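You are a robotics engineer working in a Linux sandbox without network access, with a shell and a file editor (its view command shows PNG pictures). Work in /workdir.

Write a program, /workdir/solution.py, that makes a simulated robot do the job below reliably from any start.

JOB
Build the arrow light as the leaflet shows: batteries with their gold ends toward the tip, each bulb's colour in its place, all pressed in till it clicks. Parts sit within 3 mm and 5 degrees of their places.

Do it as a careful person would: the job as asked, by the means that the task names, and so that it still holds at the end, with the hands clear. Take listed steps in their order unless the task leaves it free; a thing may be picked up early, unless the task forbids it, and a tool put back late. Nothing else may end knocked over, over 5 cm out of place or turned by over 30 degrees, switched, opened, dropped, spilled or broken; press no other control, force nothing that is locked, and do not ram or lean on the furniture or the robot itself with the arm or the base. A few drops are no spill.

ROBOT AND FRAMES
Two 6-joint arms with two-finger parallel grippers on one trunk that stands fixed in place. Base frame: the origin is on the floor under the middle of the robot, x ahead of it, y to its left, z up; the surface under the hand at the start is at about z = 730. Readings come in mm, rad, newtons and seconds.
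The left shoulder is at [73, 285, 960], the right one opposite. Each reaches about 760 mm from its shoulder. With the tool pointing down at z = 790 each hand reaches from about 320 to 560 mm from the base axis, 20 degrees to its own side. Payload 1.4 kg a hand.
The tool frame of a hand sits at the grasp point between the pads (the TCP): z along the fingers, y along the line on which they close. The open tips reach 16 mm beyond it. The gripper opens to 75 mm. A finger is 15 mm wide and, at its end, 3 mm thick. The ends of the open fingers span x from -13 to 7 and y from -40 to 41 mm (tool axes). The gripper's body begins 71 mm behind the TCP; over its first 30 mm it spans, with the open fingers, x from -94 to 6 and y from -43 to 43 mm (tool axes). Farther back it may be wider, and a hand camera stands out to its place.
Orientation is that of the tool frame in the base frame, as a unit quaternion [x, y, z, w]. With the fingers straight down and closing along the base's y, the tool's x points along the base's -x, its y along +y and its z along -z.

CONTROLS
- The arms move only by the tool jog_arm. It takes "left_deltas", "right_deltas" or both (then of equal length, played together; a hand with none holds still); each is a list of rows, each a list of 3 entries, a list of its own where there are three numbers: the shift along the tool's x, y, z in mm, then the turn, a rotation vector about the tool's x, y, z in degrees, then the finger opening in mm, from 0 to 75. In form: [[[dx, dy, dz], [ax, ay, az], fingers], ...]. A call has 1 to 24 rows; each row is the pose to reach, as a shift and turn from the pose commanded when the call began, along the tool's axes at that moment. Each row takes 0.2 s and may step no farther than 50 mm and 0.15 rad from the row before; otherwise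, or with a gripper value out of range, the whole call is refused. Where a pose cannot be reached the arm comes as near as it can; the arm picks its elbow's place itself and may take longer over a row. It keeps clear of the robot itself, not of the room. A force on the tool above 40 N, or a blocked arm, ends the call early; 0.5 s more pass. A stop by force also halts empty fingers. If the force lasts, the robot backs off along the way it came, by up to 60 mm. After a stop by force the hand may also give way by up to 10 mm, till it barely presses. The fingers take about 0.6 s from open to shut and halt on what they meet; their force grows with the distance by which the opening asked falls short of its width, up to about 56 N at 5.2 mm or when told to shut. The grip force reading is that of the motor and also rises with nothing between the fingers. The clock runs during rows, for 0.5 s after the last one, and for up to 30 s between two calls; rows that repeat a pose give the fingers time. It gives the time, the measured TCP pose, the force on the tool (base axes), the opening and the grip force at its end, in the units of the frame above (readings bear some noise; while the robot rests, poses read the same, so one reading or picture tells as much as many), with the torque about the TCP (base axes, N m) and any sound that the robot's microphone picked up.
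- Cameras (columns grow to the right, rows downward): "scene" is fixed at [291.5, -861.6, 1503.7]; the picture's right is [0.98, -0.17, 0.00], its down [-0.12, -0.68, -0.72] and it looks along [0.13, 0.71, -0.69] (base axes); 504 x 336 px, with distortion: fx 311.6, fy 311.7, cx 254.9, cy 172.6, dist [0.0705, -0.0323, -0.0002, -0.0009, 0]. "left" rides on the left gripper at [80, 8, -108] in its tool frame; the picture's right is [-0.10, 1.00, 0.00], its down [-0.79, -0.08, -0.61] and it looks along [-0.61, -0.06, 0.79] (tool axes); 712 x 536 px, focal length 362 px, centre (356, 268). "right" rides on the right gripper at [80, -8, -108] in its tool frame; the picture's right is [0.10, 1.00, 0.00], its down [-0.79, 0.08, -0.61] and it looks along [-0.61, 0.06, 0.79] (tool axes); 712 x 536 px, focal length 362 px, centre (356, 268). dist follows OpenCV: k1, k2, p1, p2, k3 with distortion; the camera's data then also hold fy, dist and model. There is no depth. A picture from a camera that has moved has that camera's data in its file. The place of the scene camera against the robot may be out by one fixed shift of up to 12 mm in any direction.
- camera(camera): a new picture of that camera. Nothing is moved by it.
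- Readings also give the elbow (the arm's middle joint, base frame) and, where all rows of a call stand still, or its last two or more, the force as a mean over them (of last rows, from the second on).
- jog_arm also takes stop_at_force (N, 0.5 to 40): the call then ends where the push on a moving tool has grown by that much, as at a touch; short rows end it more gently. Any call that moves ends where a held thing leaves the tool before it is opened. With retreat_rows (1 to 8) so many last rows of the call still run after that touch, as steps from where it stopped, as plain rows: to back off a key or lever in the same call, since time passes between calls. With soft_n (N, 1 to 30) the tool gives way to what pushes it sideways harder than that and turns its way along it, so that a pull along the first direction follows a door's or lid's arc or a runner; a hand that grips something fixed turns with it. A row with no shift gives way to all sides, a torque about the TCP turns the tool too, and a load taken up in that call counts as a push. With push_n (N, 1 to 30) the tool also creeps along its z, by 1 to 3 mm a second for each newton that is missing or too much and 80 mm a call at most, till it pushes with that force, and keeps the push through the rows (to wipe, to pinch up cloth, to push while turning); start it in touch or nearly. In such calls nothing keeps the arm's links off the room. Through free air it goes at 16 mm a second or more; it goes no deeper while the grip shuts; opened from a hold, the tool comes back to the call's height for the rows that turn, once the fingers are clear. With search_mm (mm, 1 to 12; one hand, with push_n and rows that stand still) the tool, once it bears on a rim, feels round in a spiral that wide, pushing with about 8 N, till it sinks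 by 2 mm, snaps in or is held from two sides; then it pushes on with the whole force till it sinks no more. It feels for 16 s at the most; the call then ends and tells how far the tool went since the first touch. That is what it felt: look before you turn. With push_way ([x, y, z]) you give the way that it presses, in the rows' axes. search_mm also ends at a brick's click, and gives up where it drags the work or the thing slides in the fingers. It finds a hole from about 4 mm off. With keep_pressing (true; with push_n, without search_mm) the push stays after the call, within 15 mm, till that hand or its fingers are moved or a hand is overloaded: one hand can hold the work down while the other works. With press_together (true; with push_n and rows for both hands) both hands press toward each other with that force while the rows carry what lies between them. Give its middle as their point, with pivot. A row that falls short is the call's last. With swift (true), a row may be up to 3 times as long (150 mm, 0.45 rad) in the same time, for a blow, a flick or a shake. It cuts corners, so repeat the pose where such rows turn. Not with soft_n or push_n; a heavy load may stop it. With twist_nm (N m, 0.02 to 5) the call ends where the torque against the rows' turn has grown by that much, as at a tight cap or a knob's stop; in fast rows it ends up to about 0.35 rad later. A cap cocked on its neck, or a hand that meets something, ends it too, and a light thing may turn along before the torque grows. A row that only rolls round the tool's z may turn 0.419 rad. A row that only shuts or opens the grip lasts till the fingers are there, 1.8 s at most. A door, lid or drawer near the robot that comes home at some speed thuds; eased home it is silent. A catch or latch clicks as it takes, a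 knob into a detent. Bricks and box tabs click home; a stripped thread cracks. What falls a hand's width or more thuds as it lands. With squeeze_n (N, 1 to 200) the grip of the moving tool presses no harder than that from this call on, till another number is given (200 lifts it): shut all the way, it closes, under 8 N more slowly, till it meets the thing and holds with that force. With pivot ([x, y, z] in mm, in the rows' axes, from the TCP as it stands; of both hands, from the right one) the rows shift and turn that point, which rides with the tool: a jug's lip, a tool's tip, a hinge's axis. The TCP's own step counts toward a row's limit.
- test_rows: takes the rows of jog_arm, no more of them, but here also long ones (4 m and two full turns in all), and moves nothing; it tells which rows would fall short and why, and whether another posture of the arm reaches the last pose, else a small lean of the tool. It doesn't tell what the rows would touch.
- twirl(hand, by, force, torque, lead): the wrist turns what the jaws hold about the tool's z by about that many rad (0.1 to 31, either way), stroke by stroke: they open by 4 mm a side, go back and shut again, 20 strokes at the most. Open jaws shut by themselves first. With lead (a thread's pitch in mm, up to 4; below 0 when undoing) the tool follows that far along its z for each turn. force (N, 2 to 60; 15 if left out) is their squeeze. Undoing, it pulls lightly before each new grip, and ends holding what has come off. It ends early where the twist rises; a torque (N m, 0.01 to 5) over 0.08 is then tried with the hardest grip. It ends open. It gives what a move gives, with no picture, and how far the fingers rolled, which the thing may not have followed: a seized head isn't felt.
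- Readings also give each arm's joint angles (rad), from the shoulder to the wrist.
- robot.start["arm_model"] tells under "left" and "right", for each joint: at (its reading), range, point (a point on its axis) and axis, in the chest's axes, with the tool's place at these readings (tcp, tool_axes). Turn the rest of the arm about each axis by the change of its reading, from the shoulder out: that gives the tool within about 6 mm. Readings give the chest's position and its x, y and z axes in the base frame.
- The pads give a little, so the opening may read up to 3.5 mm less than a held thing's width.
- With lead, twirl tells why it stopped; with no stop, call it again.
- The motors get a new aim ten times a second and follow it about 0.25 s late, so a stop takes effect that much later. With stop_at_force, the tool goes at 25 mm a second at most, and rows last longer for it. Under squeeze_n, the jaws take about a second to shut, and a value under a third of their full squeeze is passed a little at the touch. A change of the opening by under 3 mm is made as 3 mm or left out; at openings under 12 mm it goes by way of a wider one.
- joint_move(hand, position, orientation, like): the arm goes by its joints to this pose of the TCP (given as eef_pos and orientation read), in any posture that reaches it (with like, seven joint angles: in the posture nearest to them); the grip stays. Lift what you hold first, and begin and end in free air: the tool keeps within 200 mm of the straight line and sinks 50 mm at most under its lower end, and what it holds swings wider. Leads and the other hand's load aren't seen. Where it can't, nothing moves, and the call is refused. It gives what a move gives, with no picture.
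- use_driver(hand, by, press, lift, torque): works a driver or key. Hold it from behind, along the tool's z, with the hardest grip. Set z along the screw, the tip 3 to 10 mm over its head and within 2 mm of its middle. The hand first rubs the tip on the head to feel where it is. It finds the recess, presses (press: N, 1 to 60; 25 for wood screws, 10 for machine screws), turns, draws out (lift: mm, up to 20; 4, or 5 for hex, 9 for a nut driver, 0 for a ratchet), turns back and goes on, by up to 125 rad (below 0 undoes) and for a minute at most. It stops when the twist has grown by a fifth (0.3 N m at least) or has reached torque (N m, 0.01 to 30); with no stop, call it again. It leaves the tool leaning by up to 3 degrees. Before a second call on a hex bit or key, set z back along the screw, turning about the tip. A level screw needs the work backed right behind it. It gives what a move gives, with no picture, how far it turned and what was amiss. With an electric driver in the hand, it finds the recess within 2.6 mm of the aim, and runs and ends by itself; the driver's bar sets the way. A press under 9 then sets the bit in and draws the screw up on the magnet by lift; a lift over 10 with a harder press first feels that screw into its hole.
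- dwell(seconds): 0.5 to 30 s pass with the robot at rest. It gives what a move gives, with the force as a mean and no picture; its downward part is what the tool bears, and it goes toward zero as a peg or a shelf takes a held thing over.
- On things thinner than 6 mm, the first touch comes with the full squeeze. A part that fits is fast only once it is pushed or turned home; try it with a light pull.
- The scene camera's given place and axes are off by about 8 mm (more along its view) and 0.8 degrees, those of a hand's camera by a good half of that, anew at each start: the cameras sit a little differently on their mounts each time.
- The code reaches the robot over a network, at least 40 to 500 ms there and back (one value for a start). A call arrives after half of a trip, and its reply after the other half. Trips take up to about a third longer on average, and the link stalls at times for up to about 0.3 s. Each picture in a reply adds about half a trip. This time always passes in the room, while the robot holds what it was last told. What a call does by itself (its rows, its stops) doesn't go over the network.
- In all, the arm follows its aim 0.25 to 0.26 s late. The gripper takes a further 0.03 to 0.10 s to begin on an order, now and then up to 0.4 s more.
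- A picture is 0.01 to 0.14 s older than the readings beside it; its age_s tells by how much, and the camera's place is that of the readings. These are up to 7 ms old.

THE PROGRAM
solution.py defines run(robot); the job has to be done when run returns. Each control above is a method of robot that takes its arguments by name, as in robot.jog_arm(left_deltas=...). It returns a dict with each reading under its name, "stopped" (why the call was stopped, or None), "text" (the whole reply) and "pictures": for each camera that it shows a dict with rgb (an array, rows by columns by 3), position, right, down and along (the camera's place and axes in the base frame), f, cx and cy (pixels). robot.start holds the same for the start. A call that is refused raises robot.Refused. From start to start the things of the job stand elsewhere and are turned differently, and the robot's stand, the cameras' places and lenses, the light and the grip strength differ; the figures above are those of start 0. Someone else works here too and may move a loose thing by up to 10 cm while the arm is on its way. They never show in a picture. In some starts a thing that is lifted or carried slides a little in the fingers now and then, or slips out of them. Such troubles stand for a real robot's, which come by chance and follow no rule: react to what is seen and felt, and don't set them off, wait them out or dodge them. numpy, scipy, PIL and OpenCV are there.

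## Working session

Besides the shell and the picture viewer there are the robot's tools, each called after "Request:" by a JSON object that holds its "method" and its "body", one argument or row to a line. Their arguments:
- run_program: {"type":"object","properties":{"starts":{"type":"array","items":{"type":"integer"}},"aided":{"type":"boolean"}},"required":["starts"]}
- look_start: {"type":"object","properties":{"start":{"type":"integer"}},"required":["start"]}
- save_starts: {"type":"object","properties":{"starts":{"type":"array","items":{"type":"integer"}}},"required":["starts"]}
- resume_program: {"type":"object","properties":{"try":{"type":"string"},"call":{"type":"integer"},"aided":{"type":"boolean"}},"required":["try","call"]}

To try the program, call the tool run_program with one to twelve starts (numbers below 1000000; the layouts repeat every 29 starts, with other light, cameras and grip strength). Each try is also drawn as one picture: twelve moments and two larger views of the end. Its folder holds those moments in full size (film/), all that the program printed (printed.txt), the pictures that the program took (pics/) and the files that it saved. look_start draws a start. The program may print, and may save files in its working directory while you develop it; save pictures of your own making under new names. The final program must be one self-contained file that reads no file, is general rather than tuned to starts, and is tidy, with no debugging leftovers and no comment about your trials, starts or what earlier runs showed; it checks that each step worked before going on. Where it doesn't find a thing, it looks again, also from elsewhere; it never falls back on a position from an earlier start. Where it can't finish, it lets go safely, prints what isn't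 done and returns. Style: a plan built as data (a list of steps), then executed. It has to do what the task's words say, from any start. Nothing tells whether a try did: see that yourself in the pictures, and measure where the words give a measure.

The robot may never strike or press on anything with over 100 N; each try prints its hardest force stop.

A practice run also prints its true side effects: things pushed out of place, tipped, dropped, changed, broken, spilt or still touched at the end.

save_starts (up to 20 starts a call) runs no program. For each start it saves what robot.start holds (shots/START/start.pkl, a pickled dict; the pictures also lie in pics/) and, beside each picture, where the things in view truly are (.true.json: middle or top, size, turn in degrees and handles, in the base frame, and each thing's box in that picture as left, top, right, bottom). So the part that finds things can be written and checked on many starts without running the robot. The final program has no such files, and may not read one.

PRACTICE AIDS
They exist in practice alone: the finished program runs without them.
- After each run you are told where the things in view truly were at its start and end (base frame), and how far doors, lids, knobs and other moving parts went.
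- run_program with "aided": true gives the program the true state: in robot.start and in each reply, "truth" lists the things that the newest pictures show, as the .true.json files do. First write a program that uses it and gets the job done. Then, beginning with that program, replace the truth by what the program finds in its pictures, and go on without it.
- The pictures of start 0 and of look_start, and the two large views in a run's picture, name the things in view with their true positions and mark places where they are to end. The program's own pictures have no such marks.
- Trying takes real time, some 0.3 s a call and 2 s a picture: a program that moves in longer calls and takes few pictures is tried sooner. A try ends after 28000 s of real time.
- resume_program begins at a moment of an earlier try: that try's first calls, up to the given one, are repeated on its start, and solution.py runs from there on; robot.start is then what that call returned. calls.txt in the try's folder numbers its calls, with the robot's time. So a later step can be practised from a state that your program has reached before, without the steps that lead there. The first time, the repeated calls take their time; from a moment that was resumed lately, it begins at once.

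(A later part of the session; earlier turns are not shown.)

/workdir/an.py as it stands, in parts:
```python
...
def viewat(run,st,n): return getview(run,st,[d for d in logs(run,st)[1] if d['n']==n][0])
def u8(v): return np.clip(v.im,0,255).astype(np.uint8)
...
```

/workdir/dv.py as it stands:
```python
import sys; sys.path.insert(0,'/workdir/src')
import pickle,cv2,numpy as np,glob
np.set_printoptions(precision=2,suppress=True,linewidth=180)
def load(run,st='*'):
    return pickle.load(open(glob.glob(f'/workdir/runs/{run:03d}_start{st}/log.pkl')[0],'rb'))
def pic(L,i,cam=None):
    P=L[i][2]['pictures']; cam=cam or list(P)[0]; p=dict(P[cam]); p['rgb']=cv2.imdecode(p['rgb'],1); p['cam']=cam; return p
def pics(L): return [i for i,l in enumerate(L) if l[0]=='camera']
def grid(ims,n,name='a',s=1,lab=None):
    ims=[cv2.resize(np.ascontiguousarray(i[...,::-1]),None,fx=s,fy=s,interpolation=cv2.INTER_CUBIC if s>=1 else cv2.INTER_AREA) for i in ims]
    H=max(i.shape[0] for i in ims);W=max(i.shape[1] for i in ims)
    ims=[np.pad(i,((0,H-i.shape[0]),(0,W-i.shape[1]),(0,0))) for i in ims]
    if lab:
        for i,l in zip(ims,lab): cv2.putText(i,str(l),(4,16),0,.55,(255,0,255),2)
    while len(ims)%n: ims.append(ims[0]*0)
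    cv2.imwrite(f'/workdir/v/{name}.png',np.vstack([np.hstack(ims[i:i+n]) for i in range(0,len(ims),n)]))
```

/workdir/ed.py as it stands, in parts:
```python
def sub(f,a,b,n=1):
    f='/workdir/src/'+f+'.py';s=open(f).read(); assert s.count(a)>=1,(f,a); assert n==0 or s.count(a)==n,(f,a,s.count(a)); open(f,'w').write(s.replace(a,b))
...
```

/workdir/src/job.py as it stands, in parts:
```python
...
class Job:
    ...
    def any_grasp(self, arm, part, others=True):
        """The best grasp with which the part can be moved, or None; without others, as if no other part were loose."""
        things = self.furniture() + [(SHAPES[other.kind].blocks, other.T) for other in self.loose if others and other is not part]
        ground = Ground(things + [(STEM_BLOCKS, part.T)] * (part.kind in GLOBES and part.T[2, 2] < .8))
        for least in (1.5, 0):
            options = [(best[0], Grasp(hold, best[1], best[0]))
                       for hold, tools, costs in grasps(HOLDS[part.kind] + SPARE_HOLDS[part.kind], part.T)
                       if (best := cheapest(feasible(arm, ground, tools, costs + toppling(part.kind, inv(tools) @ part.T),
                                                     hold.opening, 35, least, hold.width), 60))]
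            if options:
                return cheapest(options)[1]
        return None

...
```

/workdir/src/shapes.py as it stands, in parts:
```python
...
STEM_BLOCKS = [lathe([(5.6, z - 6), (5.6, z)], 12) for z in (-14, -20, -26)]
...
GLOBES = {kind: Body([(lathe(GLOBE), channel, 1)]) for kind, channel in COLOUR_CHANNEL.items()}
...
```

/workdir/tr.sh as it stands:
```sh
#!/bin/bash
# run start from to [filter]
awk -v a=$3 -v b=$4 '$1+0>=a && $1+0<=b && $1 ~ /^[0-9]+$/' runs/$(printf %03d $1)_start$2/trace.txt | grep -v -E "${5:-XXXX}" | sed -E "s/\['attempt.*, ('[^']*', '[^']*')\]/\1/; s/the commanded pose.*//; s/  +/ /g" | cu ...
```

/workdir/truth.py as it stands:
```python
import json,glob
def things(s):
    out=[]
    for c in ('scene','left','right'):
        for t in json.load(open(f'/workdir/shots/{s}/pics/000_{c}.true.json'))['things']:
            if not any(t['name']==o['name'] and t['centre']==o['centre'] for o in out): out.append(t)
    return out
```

```bash
cd /workdir && cat src/kin.py src/vis.py
```

```text
"""Builds the arrow light: case, batteries, face, knob, plaque and bulbs, in the leaflet's order.

Lengths are in mm. A pose is a 4x4 matrix in the base frame; many functions also take stacks of poses.
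"""
import copy
import itertools
from collections import namedtuple

import cv2
import numpy as np
from scipy.spatial.transform import Rotation as Rot

# ---------------------------------------------------------------- poses and kinematics

UP = np.array([0., 0, 1])
SIDE = {'left': 1, 'right': -1}
LIM = np.array([[-2.583, 3.019], [-1.536, 2.059], [0.035, 3.054], [-1.536, 1.536], [0.035, 3.107], [-2.059, 2.059]])


def unit(v):
    v = np.asarray(v, float)
    return v / np.maximum(np.linalg.norm(v, axis=-1, keepdims=True), 1e-9)


def rotm(v):
    return cv2.Rodrigues(np.asarray(v, float).reshape(3, 1))[0]


def about(axis, degrees):
    angle, i, j = np.radians(degrees), (axis + 1) % 3, (axis + 2) % 3
    R = np.zeros(np.shape(angle) + (3, 3))
    R[..., axis, axis], R[..., i, i], R[..., j, j] = 1, np.cos(angle), np.cos(angle)
    R[..., j, i], R[..., i, j] = np.sin(angle), -np.sin(angle)
    return R


def rx(degrees):
    return about(0, degrees)


def ry(degrees):
    return about(1, degrees)


def rz(degrees):
    return about(2, degrees)


def down(yaw=0, lean=0, roll=0):
    """The fingers point down and lean toward yaw; the camera is on the side away from yaw."""
    return rz(yaw) @ ry(180 - lean) @ rx(roll)


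def onto(a, b):
    """The least turn that takes the direction a to b."""
    axis = np.cross(a, b)
    return rotm(unit(axis) * np.arctan2(np.linalg.norm(axis), np.dot(a, b)))


def heading(v):
    return np.degrees(np.arctan2(v[1], v[0]))


def pose(R=np.eye(3), p=(0, 0, 0)):
    T = np.zeros((np.shape(R)[:-2] or np.shape(p)[:-1]) + (4, 4))
    T[..., :3, :3], T[..., :3, 3], T[..., 3, 3] = R, p, 1
    return T


def turn(R, v):
    return (R @ np.asarray(v, float)[..., None])[..., 0]


def inv(T):
    R = np.swapaxes(T[..., :3, :3], -1, -2)
    return pose(R, -turn(R, T[..., :3, 3]))


def apply(T, X):
    X = np.asarray(X, float) @ np.swapaxes(T[..., :3, :3], -1, -2)
    return X + (T[:3, 3] if T.ndim == 2 else T[..., None, :3, 3])


def raised(T, height):
    return pose(T[..., :3, :3], T[..., :3, 3] + height * UP)


def pinned(R, point, X):
    """The pose, turned by R, whose own point lies at X."""
    return pose(R, X - turn(R, point))


def nudge(T, x):
    """T after a small turn x[:3] and shift x[3:] in its own frame."""
    return T @ pose(rotm(x[:3]), x[3:])


def gap(T, U):
    """The small turn and shift in T's frame that lead from T to U."""
    D = inv(T) @ U
    return np.r_[Rot.from_matrix(D[:3, :3]).as_rotvec(), D[:3, 3]]


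def combinations(*choices):
    """One array for each choice, together running through all their combinations."""
    return np.array(list(itertools.product(*choices)), float).T


def fk(hand, q, jacobian=False, stretch=(0, 0)):
    """The tool's pose at the joint angles q, with the upper arm and the forearm longer by stretch."""
    s = SIDE[hand]
    points = np.array([[x, 300. * s, z] for x, z in [(60, 919), (80, 960), (80, 1224), (20, 1469), (20, 1543), (20, 1543)]])
    points[2:] += stretch[0] * UP
    points[3:] += stretch[1] * unit([-60, 0, 245])
    axes = np.array([[0, 0, -s], [0, 1, 0], [0, 1, 0], [0, 1, 0], [-s, 0, 0], [0, 1, 0.]])
    R, p, tool = np.eye(3), np.zeros(3), pose(rx(90 * s), points[5] + [44, -166.3 * s, 0])
    for point, axis, angle in zip(points, axes, q):
        point_now, axis_now = R @ point + p, R @ axis
        R = R @ rotm(axis * angle)
        p = point_now - R @ point
        point[:], axis[:] = point_now, axis_now
    T = pose(R, p) @ tool
    return (T, np.vstack([np.cross(axes, T[:3, 3] - points).T, axes.T])) if jacobian else T


def ik(hand, T, stretch=(0, 0)):
    """The joint angles, elbow up, that put the tool at T."""
    s, upper, fore = SIDE[hand], 264 + stretch[0], np.hypot(60, 245) + stretch[1]
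    wrist = T[..., :3, 3] - T[..., :3, :3] @ [44, 0, 166.3] - [60, 300 * s, 960]
    swing = np.arctan2(wrist[..., 1], wrist[..., 0])
    R = rz(-np.degrees(swing)) @ T[..., :3, :3]
    pitch, bend = np.arctan2(R[..., 0, 2], R[..., 2, 2]) % (2 * np.pi), np.arccos(np.clip(-s * R[..., 1, 2], -1, 1))
    out, high = np.hypot(wrist[..., 0], wrist[..., 1]) - 20 - 74 * np.sin(pitch), wrist[..., 2] - 74 * np.cos(pitch)
    fold = np.arccos(np.clip((out ** 2 + high ** 2 - upper ** 2 - fore ** 2) / (2 * upper * fore), -1, 1))
    shoulder = np.arctan2(out, high) - np.arctan2(fore * np.sin(fold), upper + fore * np.cos(fold))
    elbow = fold + np.arctan2(60, 245)
    x = turn(rx(s * np.degrees(bend)) @ ry(-np.degrees(pitch)), R[..., 0])
    return np.stack([-s * swing, shoulder, elbow, pitch - shoulder - elbow, bend, np.arctan2(-x[..., 2], x[..., 0])], -1)
# ---------------------------------------------------------------- pictures and outline fitting

def ring(r, z, n=32, at=(0, 0)):
    a = (np.arange(n) + .5) * 2 * np.pi / n
    return np.c_[at[0] + r * np.cos(a), at[1] + r * np.sin(a), np.full(n, float(z))]


def inset(poly, d):
    """The counter-clockwise polygon with every side moved inward by d."""
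    t = unit(np.roll(poly, -1, 0) - poly)
    n = np.c_[-t[:, 1], t[:, 0]]
    m = np.roll(n, 1, 0)
    return poly + d * (n + m) / (1 + (n * m).sum(1, keepdims=True))


def at_height(poly, z):
    return np.c_[poly, np.full(len(poly), float(z))]


class Shape:
    """Edge samples of a rigid thing, with the convex solids that may hide them.

    Each sample has a point, a tangent, a direction toward the side on which its colour channel is
    the higher one (zero where that depends on the light) and the channel's number."""

    def __init__(self):
        self.rows = np.zeros((0, 10))
        self.planes, self.blocks = np.zeros((0, 14, 4)), []

    def line(self, a, b, side, channel, step=5.):
        a, b = np.array(a, float), np.array(b, float)
        n = max(1, int(round(np.linalg.norm(b - a) / step)))
        P = a + (b - a) * ((np.arange(n) + .5) / n)[:, None]
        self.rows = np.vstack([self.rows, np.c_[P, np.tile(np.r_[unit(b - a), side, channel], (n, 1))]])

    def outline(self, poly, z, inward, channel, step=5.):
        P = at_height(poly, z)
        for a, b in zip(P, np.roll(P, -1, 0)):
            self.line(a, b, inward * np.cross([0, 0, 1], unit(b - a)), channel, step)

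    def circle(self, at, r, z, inward, channel, n=16):
        out = ring(1, 0, n)
        self.rows = np.vstack([self.rows, np.c_[ring(r, z, n, at), np.cross([0, 0, 1], out), -inward * out, np.full(n, channel)]])

    def prism(self, poly, z0, z1):
        t = unit(np.roll(poly, -1, 0) - poly)
        n = np.c_[t[:, 1], -t[:, 0], np.zeros(len(t))]
        planes = np.vstack([np.c_[n, (n[:, :2] * poly).sum(1)], [0, 0, -1, -z0]] + [[0, 0, 1, z1]] * (13 - len(t)))
        self.planes = np.concatenate([self.planes, planes[None]])
        self.blocks.append(at_height(poly, z1))

    def post(self, at, r, z0, z1):
        self.prism(ring(r, 0, 12, at)[:, :2], z0, z1)

    def wall(self, poly, thick, z0, z1):
        inner = inset(poly, thick)
        for i in range(len(poly)):
            self.prism(np.array([poly[i - 1], poly[i], inner[i], inner[i - 1]]), z0, z1)

    def hidden(self, P, eye):
        """Which of the points are behind a solid, seen from eye (all in the thing's frame)."""
        if not len(self.planes) or not len(P):
            return np.zeros(len(P), bool)
        n, d = self.planes[..., :3], self.planes[..., 3] - .25
        rate = np.einsum('mkj,nj->nmk', n, P - eye)
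        t = (d - n @ eye) / np.where(np.abs(rate) < 1e-9, 1e-9, rate)
        enter = np.where(rate <= -1e-9, t, -np.inf).max(2)
        leave = np.where(rate > -1e-9, t, np.inf).min(2)
        return ((enter < leave) & (enter < 1) & (leave > 0)).any(1)

    def samples(self, view, T):
        """Visible samples as (points, normals in the picture, signed flags, channels); T: thing to camera."""
        P, t, side, channel = self.rows[:, :3], self.rows[:, 3:6], self.rows[:, 6:9], self.rows[:, 9].astype(int)
        px = view.pixels(apply(T, P))
        along = view.pixels(apply(T, P + .5 * t)) - px
        normal = unit(np.c_[-along[:, 1], along[:, 0]])
        sign = ((view.pixels(apply(T, P + .5 * side)) - px) * normal).sum(1)
        normal[sign < 0] *= -1
        ok = view.free(px) & (apply(T, P)[:, 2] > 40) & (np.linalg.norm(along, axis=1) > .1)
        ok[ok] = ~self.hidden(P[ok], inv(T)[:3, 3])
        return P[ok], normal[ok], np.abs(sign[ok]) > 1e-6, channel[ok]


class Slab:
    """The silhouette of an upright slab with that outline."""

    def __init__(self, outline, height):
        self.outline, self.height = outline, height

    def samples(self, view, T):
        shape, eye = Shape(), inv(T)[:3, 3]
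        shape.wall(self.outline, 3, 0, self.height)
        for a, b in zip(self.outline, np.roll(self.outline, -1, 0)):
            inward = np.cross([0, 0, 1], unit([*(b - a), 0]))
            z = self.height * ((eye[:2] - a) @ inward[:2] > 0)
            shape.line((*a, z), (*b, z), inward, GREY, 8.)
        return shape.samples(view, T)


GREY, TEAL, RED, YELLOW, BLUE, ANY = range(6)
TABLE_COLOUR = np.array([163., 167, 181])
COLOURS = {  # ranges of hue, saturation and value
    'red': (340, 375, .5, 1, 40, 999), 'yellow': (42, 68, .43, 1, 50, 999), 'blue': (195, 222, .45, 1, 40, 999),
    'navy': (222, 245, .33, 1, 25, 999), 'gold': (25, 48, .64, 1, 40, 999), 'teal': (150, 197, .2, 1, 25, 999),
    'pink': (335, 375, .2, 1, 60, 999), 'wood': (20, 48, .13, .6, 90, 999), 'dark': (0, 360, 0, .5, 0, 85), 'dim': (0, 360, 0, .5, 0, 122),
    'white': (0, 360, 0, .06, 140, 999), 'table': (200, 260, .045, .22, 100, 999)}


class View:
    """One picture, balanced so that the table has its usual colour."""

    def __init__(self, picture, white):
        self.f, self.centre = picture['f'], np.array([picture['cx'], picture['cy']]) - .5
        self.mask = np.ones(picture['rgb'].shape[:2], bool)
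        self.im = cv2.GaussianBlur(picture['rgb'].astype(np.float32), (0, 0), .7) * np.float32(TABLE_COLOUR / white)
        self.camera, self.tool, self.classes = np.eye(4), np.eye(4), None

    def colour(self, name):
        """Where the picture shows that colour."""
        if self.classes is None:
            h, s, v = cv2.cvtColor(self.im, cv2.COLOR_RGB2HSV).transpose(2, 0, 1)
            self.classes = {name: ((h - h0) % 360 <= h1 - h0) & (s >= s0) & (s <= s1) & (v >= v0) & (v <= v1)
                            for name, (h0, h1, s0, s1, v0, v1) in COLOURS.items()}
        return self.classes[name] & self.mask

    def without(self, things):
        """The view with those things, given as (blocks, pose), left out."""
        covered, rest = np.zeros(self.mask.shape, np.uint8), copy.copy(self)
        for X in (apply(inv(self.camera) @ T, block) for blocks, T in things for block in blocks):
            if X[:, 2].min() > 20:
                cv2.fillConvexPoly(covered, cv2.convexHull(np.round(np.clip(self.pixels(X), -2000, 2000)).astype(np.int32)), 1)
        rest.mask = self.mask & (cv2.dilate(covered, np.ones((7, 7), np.uint8)) == 0)
        return rest

    def from_tool(self, mount, opening):
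        """The view with the tool's frame in place of the base's."""
        view = copy.copy(self)
        view.camera, view.mask = mount, finger_mask(self, mount, opening, 3)
        return view

    def distance(self, X):
        return np.linalg.norm(X - self.camera[:3, 3])

    def sees(self, X):
        """The pixels of points of the base frame."""
        return self.pixels(apply(inv(self.camera), X))

    def on_level(self, px, z):
        """Where the pixels' rays meet the level z."""
        way = self.rays(px) @ self.camera[:3, :3].T
        return self.camera[:3, 3] + way * (z - self.camera[2, 3]) / np.minimum(way[..., 2:], -1e-3)

    def pixels(self, X):
        return X[..., :2] / np.maximum(X[..., 2:], 1.) * self.f + self.centre

    def rays(self, px):
        px = np.asarray(px, float)
        return np.concatenate([(px - self.centre) / self.f, np.ones(px.shape[:-1] + (1,))], -1)

    def free(self, px):
        h, w = self.mask.shape
        i = np.round(np.clip(px, -1, 9999)).astype(int)
        ok = (i[:, 0] > 3) & (i[:, 1] > 3) & (i[:, 0] < w - 4) & (i[:, 1] < h - 4)
        ok[ok] = self.mask[i[ok, 1], i[ok, 0]]
        return ok

    def edges(self, px, normal, signed, channel, reach):
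        """Offsets (pixels along the normals) and strengths of the best edges near px."""
        s = np.arange(-reach - 1, reach + 1.01, .5)
        tangent = np.c_[-normal[:, 1], normal[:, 0]]
        strip = 0
        for k in (-1., 0., 1.):
            at = ((px + k * tangent)[:, None] + s[None, :, None] * normal[:, None]).astype(np.float32)
            strip = strip + cv2.remap(self.im, at[..., 0], at[..., 1], cv2.INTER_LINEAR, borderMode=cv2.BORDER_REPLICATE) / 3
        slope = strip[:, 2:] - strip[:, :-2]
        mix = np.array([[.33, .34, .33], [-1, .7, .3], [1, -.6, -.4], [.4, .6, -1], [-.8, -.2, 1], [0, 0, 0]])
        g = np.einsum('nsc,nc->ns', slope, mix[channel])
        g = np.where(signed[:, None], g, np.abs(g))
        g = np.where((channel == ANY)[:, None], np.linalg.norm(slope, axis=2) / 1.5, g)
        mid, s = g[:, 1:-1], s[2:-2]
        peak = (mid >= g[:, :-2]) & (mid > g[:, 2:]) & (mid > 2.5)
        score = np.where(peak, np.minimum(np.abs(mid), 40) ** .5 * np.exp(-.5 * (s / (.8 * reach)) ** 2), 0)
        k, i = score.argmax(1), np.arange(len(px))
        a, b, c = g[i, k], g[i, k + 1], g[i, k + 2]
        return s[k] + .25 * (a - c) / np.minimum(a - 2 * b + c, -1e-6), np.where(score[i, k] > 0, b, 0)


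def edge_equations(view, shape, T, reach):
    """Normal equations for nudging T (thing to camera) onto the picture's edges, and each sample's hit."""
    P, normal, signed, channel = shape.samples(view, T)
    if len(P) < 4:
        return np.zeros((6, 6)), np.zeros(6), np.zeros(0, bool)
    X = apply(T, P)
    off, strength = view.edges(view.pixels(X), normal, signed, channel, reach)
    grad = np.c_[normal, -(normal * X[:, :2]).sum(1) / X[:, 2]] * (view.f / X[:, 2:]) @ T[:3, :3]
    J = np.c_[np.cross(P, grad), grad]
    w = np.minimum(strength / 12, 1) / (1 + (off / (.3 * reach)) ** 2) ** 2
    return (J.T * w) @ J, (J.T * w) @ off, (strength > 0) & (np.abs(off) < 1.2)


def fit(sights, shape, T, doubt, reaches=(8, 8, 5, 5, 3, 3, 2, 2)):
    """Fits a thing's pose to the edges in sights, a list of (view, pose of its camera).

    doubt is the inverse covariance of the first guess T. Gives the pose, the share and the number of
    samples that lie on edges, and what the pictures alone say as an inverse covariance."""
    first = T
    for reach in reaches:
        parts = [edge_equations(view, shape, inv(C) @ T, reach) for view, C in sights]
        H, g = sum(p[0] for p in parts), sum(p[1] for p in parts)
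        T = nudge(T, np.linalg.solve(H + doubt, 1.3 * g + doubt @ gap(T, first)))
    hits = np.concatenate([p[2] for p in parts])
    return T, hits.mean() if len(hits) else 0., int(hits.sum()), H


def spread(turn, shift):
    """Inverse covariance from the spreads of the turn (degrees) and of the shift (mm)."""
    return np.diag(np.r_[np.radians(turn) * np.ones(3), shift * np.ones(3)] ** -2.)


def outer_spread(T, turns, shifts):
    """The same for a thing at T, with the spreads given about and along the axes of T's outer frame."""
    R = np.kron(np.eye(2), T[:3, :3])
    return R.T @ spread(turns, shifts) @ R


def lathe(profile, n=32):
    return np.vstack([ring(r, z, n) for r, z in profile])


class Body:
    """A thing that is seen by its silhouette: one or two convex parts as (points, channel, sign).

    sign tells whether the channel is higher (1) or lower (-1) inside; the second part lies below
    the level z = split and the first above it."""

    def __init__(self, parts, split=0., edges=None):
        self.parts, self.split, self.edges = parts, split, edges
        self.blocks = [part[0] for part in parts]

    def hulls(self, view, T):
        out = []
        for P, _, _ in self.parts:
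            px = view.pixels(apply(T, P))
            order = cv2.convexHull(px.astype(np.float32), returnPoints=False)[:, 0]
            out.append((P[order], px[order]))
        return out

    def samples(self, view, T):
        hulls, out = self.hulls(view, T), []
        front = int(inv(T)[2, 3] < self.split)
        for k, ((P, px), (_, channel, sign)) in enumerate(zip(hulls, self.parts)):
            step = np.roll(px, -1, 0) - px
            lengths = np.maximum(np.linalg.norm(step, axis=1), 1e-9)
            ends = np.cumsum(lengths)
            s = np.linspace(0, ends[-1], int(np.clip(ends[-1] / 3, 12, 120)), endpoint=False)
            i = np.minimum(np.searchsorted(ends, s), len(P) - 1)
            Q = P[i] + (1 - (ends[i] - s) / lengths[i])[:, None] * (np.roll(P, -1, 0)[i] - P[i])
            at, inward = view.pixels(apply(T, Q)), unit(np.c_[-step[i, 1], step[i, 0]])
            ok, channels, signs = view.free(at), np.full(len(Q), channel), np.full(len(Q), sign)
            if len(hulls) > 1:
                depth = depth_inside(hulls[1 - k][1], at)
                over = (depth > 1.5) & (k == front)
                ok &= over | (depth < -1.5)
                channels[over], signs[over] = (channel, sign) if k == 0 else (self.parts[0][1], -self.parts[0][2])
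            out.append((Q[ok], (inward * np.where(signs < 0, -1, 1)[:, None])[ok], signs[ok] != 0, channels[ok]))
        if self.edges is not None:
            out.append(self.edges.samples(view, T))
        return tuple(np.concatenate(column) for column in zip(*out))

    def patch(self, view, T):
        """Where the picture should show each part."""
        image = np.zeros(view.mask.shape, np.uint8)
        layers = list(enumerate(self.hulls(view, T), 1))
        for k, (_, px) in layers[::1 if inv(T)[2, 3] < self.split else -1]:
            cv2.fillConvexPoly(image, np.round(np.clip(px, -2000, 2000) * 8).astype(np.int32), k, shift=3)
        return image


def evidence(sights, shape, T, reach=2):
    """For each visible edge sample, how well an edge in the picture bears it out (0 to 1), and its point."""
    found = []
    for view, C in sights:
        P, normal, signed, channel = shape.samples(view, inv(C) @ T)
        if len(P):
            off, strength = view.edges(view.pixels(apply(inv(C) @ T, P)), normal, signed, channel, reach)
            found.append(np.c_[np.minimum(strength / 14, 1) * np.exp(-(off / reach) ** 2), P])
    found = np.vstack(found) if found else np.zeros((0, 4))
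    return found[:, 0], found[:, 1:]


def depth_inside(hull, px):
    """How far the pixels are inside a convex polygon (below zero outside)."""
    step = unit(np.roll(hull, -1, 0) - hull)
    inward = np.c_[-step[:, 1], step[:, 0]]
    return (px @ inward.T - (hull * inward).sum(1)).min(1)
```

```bash
cd /workdir && sed -n 305,322p src/job.py; cat t34.py; cat ed.py; cat an.py; cat mk.py; cat cfg.py
```

```text
            if self.held:
                self.drop_it()

    def drop_it(self):
        """Opens the hand, low over the table if something is in it, and notes where the part should be."""
        arm, (part, _, G) = self.arm, self.held
        place = arm.pose @ G
        try:
            if arm.width > 1.2 and place[2, 3] > TABLE + 35:
                arm.push(3)
                arm.ease()
            self.let_go()
        except Failed:
            self.held = None
        if part.kind != 'case' and part not in self.loose:
            self.loose.append(Part(part.kind, raised(place, TABLE + 15 - place[2, 3]), 1000, part.snags))

    # ------------------------------------------------------------ the case
exec(open('t11.py').read().split("class V:")[0])
j=mock(21);arm=j.arms['right'];bare=mock(21);bare.loose=[];bare.furniture=lambda:[]
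import time
for kind in ('red','battery','plaque'):
  out=[]
  for a in range(0,181,15):
    best=None
    for r in range(732,540,-6):
        P=pose(rz(a),[60+r,-300,TABLE])@LYING[kind];p=Part(kind,P)
        g=bare.any_grasp(arm,p)
        if g: best=(r,g);break
    T=best[1].tool
    out.append(f'{a}:{best[0]}(l{np.degrees(np.arcsin(-T[2,0])):.0f} r{np.degrees(np.arcsin(T[2,1])):.0f})')
  print(kind,*out)
for s in (6,7,10,13,14,20,21,11,24):
    j=mock(s);arm=j.arms['right']
    for p in j.loose:
        r=np.hypot(p.place[0]-60,p.place[1]+300)
        if r>610 and p.place[1]<0:
            t0=time.time();c=p.place-p.T[:3,2]*9*(p.kind in GLOBES);res=''
            g=Ground(j.furniture(False)+[(SHAPES[q.kind].blocks,q.T) for q in j.loose if q is not p])
            for a in range(0,360,20):
                P=pose(rz(a)@LYING[p.kind][:3,:3],c);P=nudge(P,[0,0,0,0,0,9*(p.kind in GLOBES)])
                q=Part(p.kind,P);L=j.loose;j.loose=[x for x in L if x is not p];j.cal.height.pop("case",0);res+="+" if j.any_grasp(arm,q) else "o" if j.any_grasp(arm,q,False) else ".";j.loose=L
            print(s,p.kind,c.round(),round(r),res,round((time.time()-t0)/18,2))
def sub(f,a,b,n=1):
    f='/workdir/src/'+f+'.py';s=open(f).read(); assert s.count(a)>=1,(f,a); assert n==0 or s.count(a)==n,(f,a,s.count(a)); open(f,'w').write(s.replace(a,b))
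def cut(f,a,b,new):
    f='/workdir/src/'+f+'.py';s=open(f).read(); assert s.count(a)==1,(f,a,s.count(a)); i=s.index(a); j=s.index(b,i+1); open(f,'w').write(s[:i]+new+s[j:])
exec(open('solution.py').read())
import sys,glob,json
from dv import grid
def folder(run,st): return glob.glob(f'/workdir/runs/{run:03d}_start{st}')[0]
import functools
@functools.cache
def logs(run,st): return pickle.load(open(folder(run,st)+'/log.pkl','rb'))
def getview(run,st,d):
    f=picfile(run,st,d['n']);p=json.load(open(f[:-3]+'json'));p['rgb']=cv2.imread(f)[...,::-1]
    v=View(p,d['white']);v.hand,v.q,v.camera,v.tool=d['hand'],d['q'],d['camera'],d['tool'];v.mask=finger_mask(v,d['mount'],d['width'],4);v.found=set();v.d=d;return v
def viewat(run,st,n): return getview(run,st,[d for d in logs(run,st)[1] if d['n']==n][0])
def u8(v): return np.clip(v.im,0,255).astype(np.uint8)
def crop(v,X,half=28,size=300,*shapes):
    c=v.sees(X);s=size/2/(half*v.f/apply(inv(v.camera),X)[2]);M=np.array([[s,0,size/2-s*c[0]],[0,s,size/2-s*c[1]]])
    im=cv2.warpAffine(u8(v),M,(size,size),flags=cv2.INTER_CUBIC)
    for shape,T in shapes:
        for p in v.sees(apply(T,shape.samples(v,inv(v.camera)@T)[0])): cv2.circle(im,tuple(np.round(M@[*p,1]).astype(int).tolist()),1,(0,255,0),-1)
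    return im
def over(v,*shapes):
    im=u8(v).copy()
    for shape,T in shapes:
        for p in v.sees(apply(T,shape.samples(v,inv(v.camera)@T)[0])): cv2.circle(im,tuple(np.round(p).astype(int).tolist()),1,(0,255,0),-1)
    return im
def calls(run,st,a,b,h):
    for n,name,k,r in logs(run,st)[0]:
        if a<=n<=b and h+'_eef_pos' in r: print(n,name,len(k.get(h+'_deltas',[])),r['clock'],ft(pose(Rot.from_quat(r[h+'_orientation']).as_matrix(),r[h+'_eef_pos'])),'F',r[h+'_ft_force'],'w',r[h+'_gripper_width'],r['stopped'] or '',r.get('heard') or '')
def state(run,st,i): return restore(folder(run,st)+f'/c{i}.pkl',None)
def picfile(run,st,n):
    F=sorted((f for f in glob.glob(folder(run,st)+'/pics/*.png') if '/000_' not in f),key=lambda f:int(f.split('/')[-1].split('_')[0]));N=[l[0] for l in logs(run,st)[0] if l[1]=='camera']
    return F[N.index(n)+max(0,len(F)-len(N))]
import sys,os
exec(''.join(open(f'/workdir/src/{n}.py').read()+'\n' for n in ('kin','vis','shapes','cal','arm','see','parts','plan','job') if os.path.exists(f'/workdir/src/{n}.py')))
from dv import *
def draw(v,shape,T,im=None,s=2,col=(255,0,0)):
    if im is None: im=cv2.resize(np.clip(v.im,0,255).astype(np.uint8),None,fx=s,fy=s,interpolation=cv2.INTER_CUBIC)
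    P=shape.samples(v,T)[0]
    for p in v.pixels(apply(T,P)): cv2.circle(im,tuple(np.round((p+.5)*s-.5).astype(int).tolist()),1,col,-1)
    return im
def rough_mask(v):
    m=np.ones(v.mask.shape,np.uint8)
    cv2.fillPoly(m,[np.array([[250,215],[275,240],[280,400],[445,400],[430,200],[470,200],[680,400],[712,536],[0,536],[60,400]])],0); v.mask=m>0
def shapefit(make,g,views,Ts,rounds=(5,4,3,2,2,2),fix=()):
    # joint fit of shape parameters and poses; make(g) must keep the number of rows
    names=[k for k in g if k not in fix]
    for reach in rounds:
        S=make(g); D=[]
        for k in names:
            h=dict(g);h[k]+=.01;D.append((make(h).rows[:,:3]-S.rows[:,:3])/.01)
        D=np.array(D);n=len(names);N=n+6*len(views);H=np.eye(N)*1e-2;b=np.zeros(N);rs=[]
        for i,(v,T) in enumerate(zip(views,Ts)):
            P,normal,signed,ch=S.samples(v,T);idx=[np.argmin(np.abs(S.rows[:,:3]-p).sum(1)) for p in P]
            X=apply(T,P);off,st=v.edges(v.pixels(X),normal,signed,ch,reach)
            grad=np.c_[normal,-(normal*X[:,:2]).sum(1)/X[:,2]]*(v.f/X[:,2:])@T[:3,:3]
            J=np.zeros((len(P),N));J[:,:n]=np.einsum('knj,nj->nk',D[:,idx],grad);J[:,n+6*i:n+6*i+6]=np.c_[np.cross(P,grad),grad]
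            w=np.minimum(st/12,1)/(1+(off/(.3*reach))**2)**2
            H+=(J.T*w)@J;b+=(J.T*w)@off;rs.append(off[st>0])
        x=np.linalg.solve(H,b)*1.2
        for k,d in zip(names,x): g[k]+=d
        Ts=[nudge(T,x[n+6*i:n+6*i+6]) for i,T in enumerate(Ts)]
    print('mad',[round(float(np.median(np.abs(r))),2) for r in rs]);print({k:round(float(x),2) for k,x in g.items()})
    return g,Ts

def tool_of(r,h): return pose(Rot.from_quat(r[h+'_orientation']).as_matrix(),r[h+'_eef_pos'])
def cam_of(p): return pose(Rot.from_matrix(np.array([p['right'],p['down'],p['along']]).T).as_matrix(),p['position'])
def qpic(L,i):
    h=L[i][1]['camera'];G=inv(tool_of(L[0][2],h))@cam_of(L[0][2]['pictures'][h]);return ik(h,cam_of(L[i][2]['pictures'][h])@inv(G))
TN={'case':'arrow light case','face':'teal arrow face','board':'bulb board'}
def shot(L,i):
    h=L[i][1]['camera'];j=max(k for k in range(i) if h+'_gripper_width' in L[k][2]);return pic(L,i),qpic(L,i),L[j][2][h+'_gripper_width']
PAL={'red':(255,0,0),'yellow':(255,255,0),'blue':(0,160,255),'navy':(0,0,200),'gold':(255,128,0),'teal':(0,200,160),'wood':(160,130,90),'dark':(0,0,0),'white':(255,255,255)}
def classmap(v):
    o=np.full(v.im.shape,110,np.uint8)
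    for c in PAL: o[v.colour(c)]=PAL[c]
    return o
def u8(v): return np.clip(v.im,0,255).astype(np.uint8)
last=99
```

```bash
cd /workdir && python3 - <<'E'
exec(open('ed.py').read())
sub('job',"[(STEM_BLOCKS, part.T)] * (part.kind in GLOBES and part.T[2, 2] < .8))","[(STEM_BLOCKS, part.T)] * int(part.kind in GLOBES and part.T[2, 2] < .8))")
E
time python3 t34.py
```

```text
red 0:696(l43 r-12) 15:696(l43 r-12) 30:690(l43 r-12) 45:690(l-20 r33) 60:690(l-20 r33) 75:690(l-20 r33) 90:690(l-20 r33) 105:690(l-20 r33) 120:690(l-20 r33) 135:690(l-20 r33) 150:690(l-20 r33) 165:690(l-20 r33) 180:690(l-20 r33)
battery 0:684(l43 r-12) 15:684(l43 r-12) 30:684(l43 r-12) 45:684(l43 r-12) 60:678(l43 r-12) 75:672(l39 r-18) 90:660(l43 r0) 105:672(l39 r18) 120:678(l43 r12) 135:684(l43 r12) 150:684(l43 r12) 165:684(l43 r12) 180:684(l43 r-12)
plaque 0:720(l47 r0) 15:714(l47 r0) 30:708(l47 r0) 45:684(l43 r-6) 60:660(l43 r-6) 75:624(l43 r-6) 90:594(l43 r6) 105:624(l43 r6) 120:648(l43 r6) 135:678(l43 r6) 150:708(l47 r0) 165:714(l47 r0) 180:720(l47 r0)
6 red [ 710. -457.  741.] 667 o+++++++++++++++o+ 0.19
7 battery [665. -86. 737.] 642 +o....+.++o....+.+ 0.46
10 yellow [ 633. -577.  741.] 644 ++++++++++++++++++ 0.19
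13 red [ 695. -357.  741.] 636 ++++++++++++++++++ 0.17
14 red [ 701. -353.  741.] 635 ++o+++++++++++++++ 0.29
14 yellow [ 722. -217.  743.] 667 ++o+++++++++++++++ 0.23
20 yellow [ 686. -441.  741.] 649 ++++++++++++++++++ 0.36
21 blue [ 732. -430.  741.] 680 oo++++++++++++++oo 0.23
21 yellow [ 651. -129.  743.] 623 ++++++++++++++++++ 0.19
11 battery [ 660. -448.  746.] 618 ++++o++++++++o++++ 0.66
24 battery [ 670. -426.  737.] 623 ++++++++++++++++++ 0.22
real	2m26.361s
user	1m49.672s
sys	0m3.878s
```

```bash
cd /workdir && python3 - <<'E'
from truth import things
for t in things(7): print(t['name'][:30],t.get('centre'),t.get('size'),t.get('yaw'))
E
cat t11.py | head -40; ./tr.sh 29 7 0 400 'reach|height_over' | grep -v '^  *[a-z]* \[' | tail -40
```

```text
arrow light case [500.0, 180.0, 754.0] [285.0, 200.0, 48.0] -90.0
teal arrow face [490.0, 493.0, 760.0] [285.0, 200.0, 18.0] -86.0
white party plaque [543.0, -231.0, 746.0] [104.0, 28.0, 14.0] -89.0
black switch knob [393.0, 614.0, 749.0] [22.0, 22.0, 20.0] -86.0
blue and gold battery [665.0, -86.0, 737.0] [50.0, 14.0, 14.0] 43.0
blue and gold battery [571.0, 20.0, 737.0] [50.0, 14.0, 14.0] 177.0
red push-in bulb [424.0, -334.0, 741.0] [26.0, 26.0, 47.0] -81.0
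yellow push-in bulb [472.0, 35.0, 741.0] [26.0, 26.0, 47.0] 71.0
blue push-in bulb [485.0, -229.0, 762.0] [26.0, 26.0, 47.0] -89.0
red push-in bulb [484.0, -119.0, 762.0] [26.0, 26.0, 47.0] -89.0
yellow push-in bulb [593.0, -113.0, 750.0] [26.0, 26.0, 47.0] -155.0
blue push-in bulb [399.0, -111.0, 750.0] [26.0, 26.0, 47.0] 118.0
red push-in bulb [591.0, -209.0, 750.0] [26.0, 26.0, 47.0] -61.0
yellow push-in bulb [387.0, -40.0, 743.0] [26.0, 26.0, 47.0] -129.0
blue push-in bulb [585.0, -271.0, 750.0] [26.0, 26.0, 47.0] 151.0
bulb board [512.0, -146.0, 741.0] [290.0, 220.0, 23.0] -89.0
exec(open('mk.py').read())
from truth import things
import time
from multiprocessing import Pool
class R:
    class Refused(Exception): pass
def mock(s):
    r=R();r.start=pickle.load(open(f'shots/{s}/start.pkl','rb'));j=Job(r);rng=np.random.default_rng(s)
    for t in things(s):
        n=t['name'];T=pose(rz(t.get('yaw',0)),t['centre'])
        if 'light case' in n: j.cal.place('case',raised(T,TABLE-T[2,3]))
        elif 'face board' in n: j.face_board=raised(T,TABLE-T[2,3])
        elif 'board' in n: j.cal.place('board',raised(T,TABLE-T[2,3]))
        elif 'teal' in n: j.loose.append(Part('face',raised(T,-9),500))
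        elif 'plaq' in n: j.loose.append(Part('plaque',T,50))
        elif 'knob' in n: j.loose.append(Part('knob',T,50))
        elif 'batt' in n: j.loose.append(Part('battery',pose(rz(rng.uniform(0,360))@ry(90),T[:3,3]),50))
        elif 'push-in' in n:
            P=pose(np.eye(3) if T[2,3]>758 else rz(rng.uniform(0,360))@ry(75),T[:3,3]);j.loose.append(Part(n.split()[0],nudge(P,[0,0,0,0,0,9]),50));j.loose[-1].flat=True
    return j
def f3(C): return f'({C[0,3]:.0f},{C[1,3]:.0f},{heading(C[:2,0]):.0f})'
class V: found={'case'}
def job(s):
    t0=time.process_time();j=mock(s);out=f'{s} n{len(j.loose)} t{time.process_time()-t0:.0f} {f3(j.case)}'
    j.find_case=lambda:None;j.look=lambda:V
    for a in j.arms.values(): a.travel=lambda T:None
    def close_on(part,g): j.held=Held(part,g.hold,inv(g.tool)@part.T);j.log.append(j.arm.hand[0])
    j.close_on=close_on;j.log=[]
    def bring(tool): j.log.append(f3(tool@j.held.G))
    j.bring=bring;j.put_down=lambda t:setattr(j,'held',None)
    try: j.place_case()
    except Failed as e: out+=' FAIL '+str(e)
    out+=' '+' '.join(j.log)+f' awk {j.awkwardness(j.case[None])[0]:.0f} t{time.process_time()-t0:.0f}'
    return out,j.case
if __name__=='__main__':
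    cv2.setNumThreads(1);O=[]
    for o in Pool(2).imap(job,range(29)): print(o[0],flush=True);O.append(o[1])
    pickle.dump(O,open('work.pkl','wb'))
 77 160 look r ['board'] 
 77 160 inspect battery [572.8 19.5 735.5] ax[-1.0, 0.05, 0.0] flat=True s28 err[ 1.8 -0.5 -1.5]
 77 160 FAILED no way to take the battery 'fetch:2003', 'pick_up:1962'
 77 160 recover held False width 75.0
 80 163 look r [] 
 80 163 inspect battery [667.6 -85. 736.6] ax[0.72, 0.69, 0.0] flat=True s19 err[ 2.6 1. -0.4]
 80 163 FAILED no way to take the battery 'fetch:2003', 'pick_up:1962'
 80 163 recover held False width 75.0
 83 167 look r ['board'] 
 83 167 inspect battery [572.8 19.4 735.6] ax[-1.0, 0.05, 0.0] flat=True s28 err[ 1.8 -0.6 -1.4]
 83 167 FAILED no way to take the battery 'fetch:2003', 'pick_up:1962'
 83 167 recover held False width 75.0
 86 171 look r [] 
 86 171 inspect battery [667.1 -83.7 736.6] ax[0.72, 0.69, 0.0] flat=True s18 err[ 2.1 2.3 -0.4]
 86 171 FAILED no way to take the battery 'fetch:2003', 'pick_up:1962'
 86 171 recover held False width 75.0
 89 174 look r ['board'] 
 89 174 inspect battery [572.9 19.4 735.6] ax[-1.0, 0.05, 0.0] flat=True s28 err[ 1.9 -0.6 -1.4]
 89 174 FAILED no way to take the battery 'fetch:2003', 'pick_up:1962'
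 89 174 recover held False width 75.0
 92 178 look r [] 
 92 178 inspect battery [668.5 -83.6 736.6] ax[0.73, 0.69, 0.0] flat=True s21 err[ 3.5 2.4 -0.4]
 92 178 FAILED no way to take the battery 'fetch:2003', 'pick_up:1962'
 92 178 recover held False width 75.0
 95 182 look r ['board'] 
 95 182 inspect battery [572.6 19.6 735.7] ax[-1.0, 0.05, 0.0] flat=True s28 err[ 1.6 -0.4 -1.3]
 95 182 FAILED no way to take the battery 'fetch:2003', 'pick_up:1962'
 95 182 recover held False width 75.0
 98 185 look r [] 
 98 185 inspect battery [667.5 -84.6 736.5] ax[0.73, 0.69, 0.0] flat=True s19 err[ 2.5 1.4 -0.5]
 98 185 FAILED no way to take the battery 'fetch:2003', 'pick_up:1962'
 98 185 recover held False width 75.0
 101 189 look r ['board'] 
 101 189 inspect battery [572.4 19.4 735.9] ax[-1.0, 0.05, 0.0] flat=True s28 err[ 1.4 -0.6 -1.1]
 101 189 FAILED no way to take the battery 'fetch:2003', 'pick_up:1962'
 101 189 recover held False width 75.0
 104 192 look r [] 
 104 192 inspect battery [666.8 -83.1 736.6] ax[0.72, 0.69, 0.0] flat=True s19 err[ 1.8 2.9 -0.4]
 104 192 FAILED no way to take the battery 'fetch:2003', 'pick_up:1962'
 104 192 recover held False width 75.0
```

View /workdir/shots/7/pics/000_scene.png

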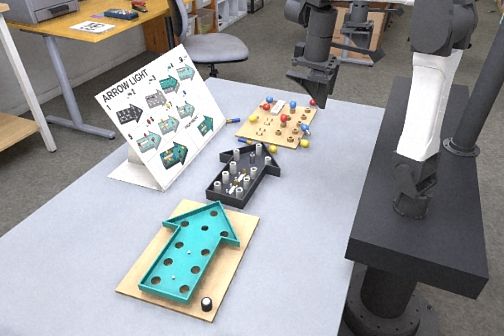

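```bash
cd /workdir && ls shots/7 shots/7/pics runs/029_start7 | head -40; cat > /tmp/x.py <<'E'
exec(open('an.py').read())
ims=[u8(viewat(29,7,n)) for n in (77,80)]
grid(ims)
E
python3 /tmp/x.py; grep -n "def grid" -A12 dv.py
```

```text
runs/029_start7:
c0.pkl
c1.pkl
calls.txt
film
film.png
log.pkl
pics
printed.txt
solution.py
trace.txt

shots/7:
pics
start.pkl

shots/7/pics:
000_left.json
000_left.png
000_left.true.json
000_right.json
000_right.png
000_right.true.json
000_scene.json
000_scene.png
000_scene.true.json
9:def grid(ims,n,name='a',s=1,lab=None):
10-    ims=[cv2.resize(np.ascontiguousarray(i[...,::-1]),None,fx=s,fy=s,interpolation=cv2.INTER_CUBIC if s>=1 else cv2.INTER_AREA) for i in ims]
11-    H=max(i.shape[0] for i in ims);W=max(i.shape[1] for i in ims)
12-    ims=[np.pad(i,((0,H-i.shape[0]),(0,W-i.shape[1]),(0,0))) for i in ims]
13-    if lab:
14-        for i,l in zip(ims,lab): cv2.putText(i,str(l),(4,16),0,.55,(255,0,255),2)
15-    while len(ims)%n: ims.append(ims[0]*0)
16-    cv2.imwrite(f'/workdir/v/{name}.png',np.vstack([np.hstack(ims[i:i+n]) for i in range(0,len(ims),n)]))Traceback (most recent call last):
  File "/tmp/x.py", line 3, in <module>
    grid(ims)
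    ~~~~^^^^^
TypeError: grid() missing 1 required positional argument: 'n'
```

```bash
cd /workdir && sed -i 's/grid(ims)/grid(ims,2)/' /tmp/x.py && python3 /tmp/x.py; head -30 runs/029_start7/trace.txt | cut -c1-200; grep -n "move_case\|close_on" runs/029_start7/trace.txt | cut -c1-200
```

```text
   0     0 ======== 0 case cpu 1
  40    66 survey {'face': '(489.2,493.8,-86.1)', 'case': '(500.4,181.6,-89.9)', 'board': '(512.6,-145.6,-89.0)'}
        face [489.4 493.9 751.1] ax[0.06, -1.0, 0.0] flat=False s528
        plaque [ 544.1 -230.3  746.5] ax[0.02, -1.0, -0.0] flat=True s100
        knob [393.5 615.6 749.2] ax[0.0, 0.0, 1.0] flat=True s30
        red [ 432.3 -331.6  742.3] ax[0.95, 0.2, 0.26] flat=True s26
        blue [ 405.4 -115.1  751.7] ax[0.77, -0.51, 0.39] flat=False s26
        yellow [380.  -34.4 742.6] ax[-0.81, 0.56, -0.14] flat=False s26
        red [ 584.  -206.3  751.5] ax[-0.93, 0.25, 0.26] flat=True s22
        yellow [465.   40.7 742.4] ax[-0.79, 0.55, 0.26] flat=True s21
        yellow [ 597.7 -103.5  751.8] ax[0.31, 0.92, 0.26] flat=True s21
        blue [ 594.9 -268.   751.8] ax[0.94, 0.22, 0.26] flat=True s20
        blue [ 486.  -228.4  771.2] ax[-0.0, 0.0, 1.0] flat=True s20
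        red [ 484.1 -118.3  771.1] ax[-0.0, -0.0, 1.0] flat=True s19
        battery [570.6  20.9 736.8] ax[-1.0, 0.08, 0.0] flat=True s17
        battery [664.9 -87.  737. ] ax[0.69, 0.73, 0.0] flat=True s12
  40    66 find_case 
  43    86 look r ['case'] (500.2,181.7,-89.9) err[0.2 1.7 0. ] dyaw0.1
  43    86 move_case (500.2,181.7,-89.9) -> (295.0,40.0,84.0)
  51   104 look l ['case'] (500.3,181.6,-89.9) err[0.3 1.6 0. ] dyaw0.1
  51   104 close_on left case [500.3 181.6 730. ] ax[0.0, -1.0, 0.0] flat=False s0 err[0.3 1.6 0. ] dyaw0.1 tool [461.1 193.8 757.8] lean5 roll0 yaw90 cost 2.1 hold (-14.5, -39.25, 26) 31.5
  52   106 reach [-0.8  0.7  0.4] F0.6
  53   108 reach [ 0.4 -1.1  0.4] F1.9
  53   108 height_over 0.9 F[ 0.  -0.1  1.9]
  55   112 close_on width 31.3 G [ 14.  -39.2  26.9] z[-0.08, -0.0, -1.0] x[1.0, -0.0, -0.08]
  62   130 reach [-2.2  2.3 -2.7] F-12.1
  65   136 find_case 
  68   139 look l ['board', 'case'] (294.6,39.2,83.8) err[ 1.6 -0.8  0. ] dyaw-0.2
  68   139 ======== 1 battery at the tail cpu 17
  77   160 look r ['board'] 
19:  43    86 move_case (500.2,181.7,-89.9) -> (295.0,40.0,84.0)
21:  51   104 close_on left case [500.3 181.6 730. ] ax[0.0, -1.0, 0.0] flat=False s0 err[0.3 1.6 0. ] dyaw0.1 tool [461.1 193.8 757.8] lean5 roll0 yaw90 cost 2.1 hold (-14.5, -39.25, 26) 31.5
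25:  55   112 close_on width 31.3 G [ 14.  -39.2  26.9] z[-0.08, -0.0, -1.0] x[1.0, -0.0, -0.08]
```

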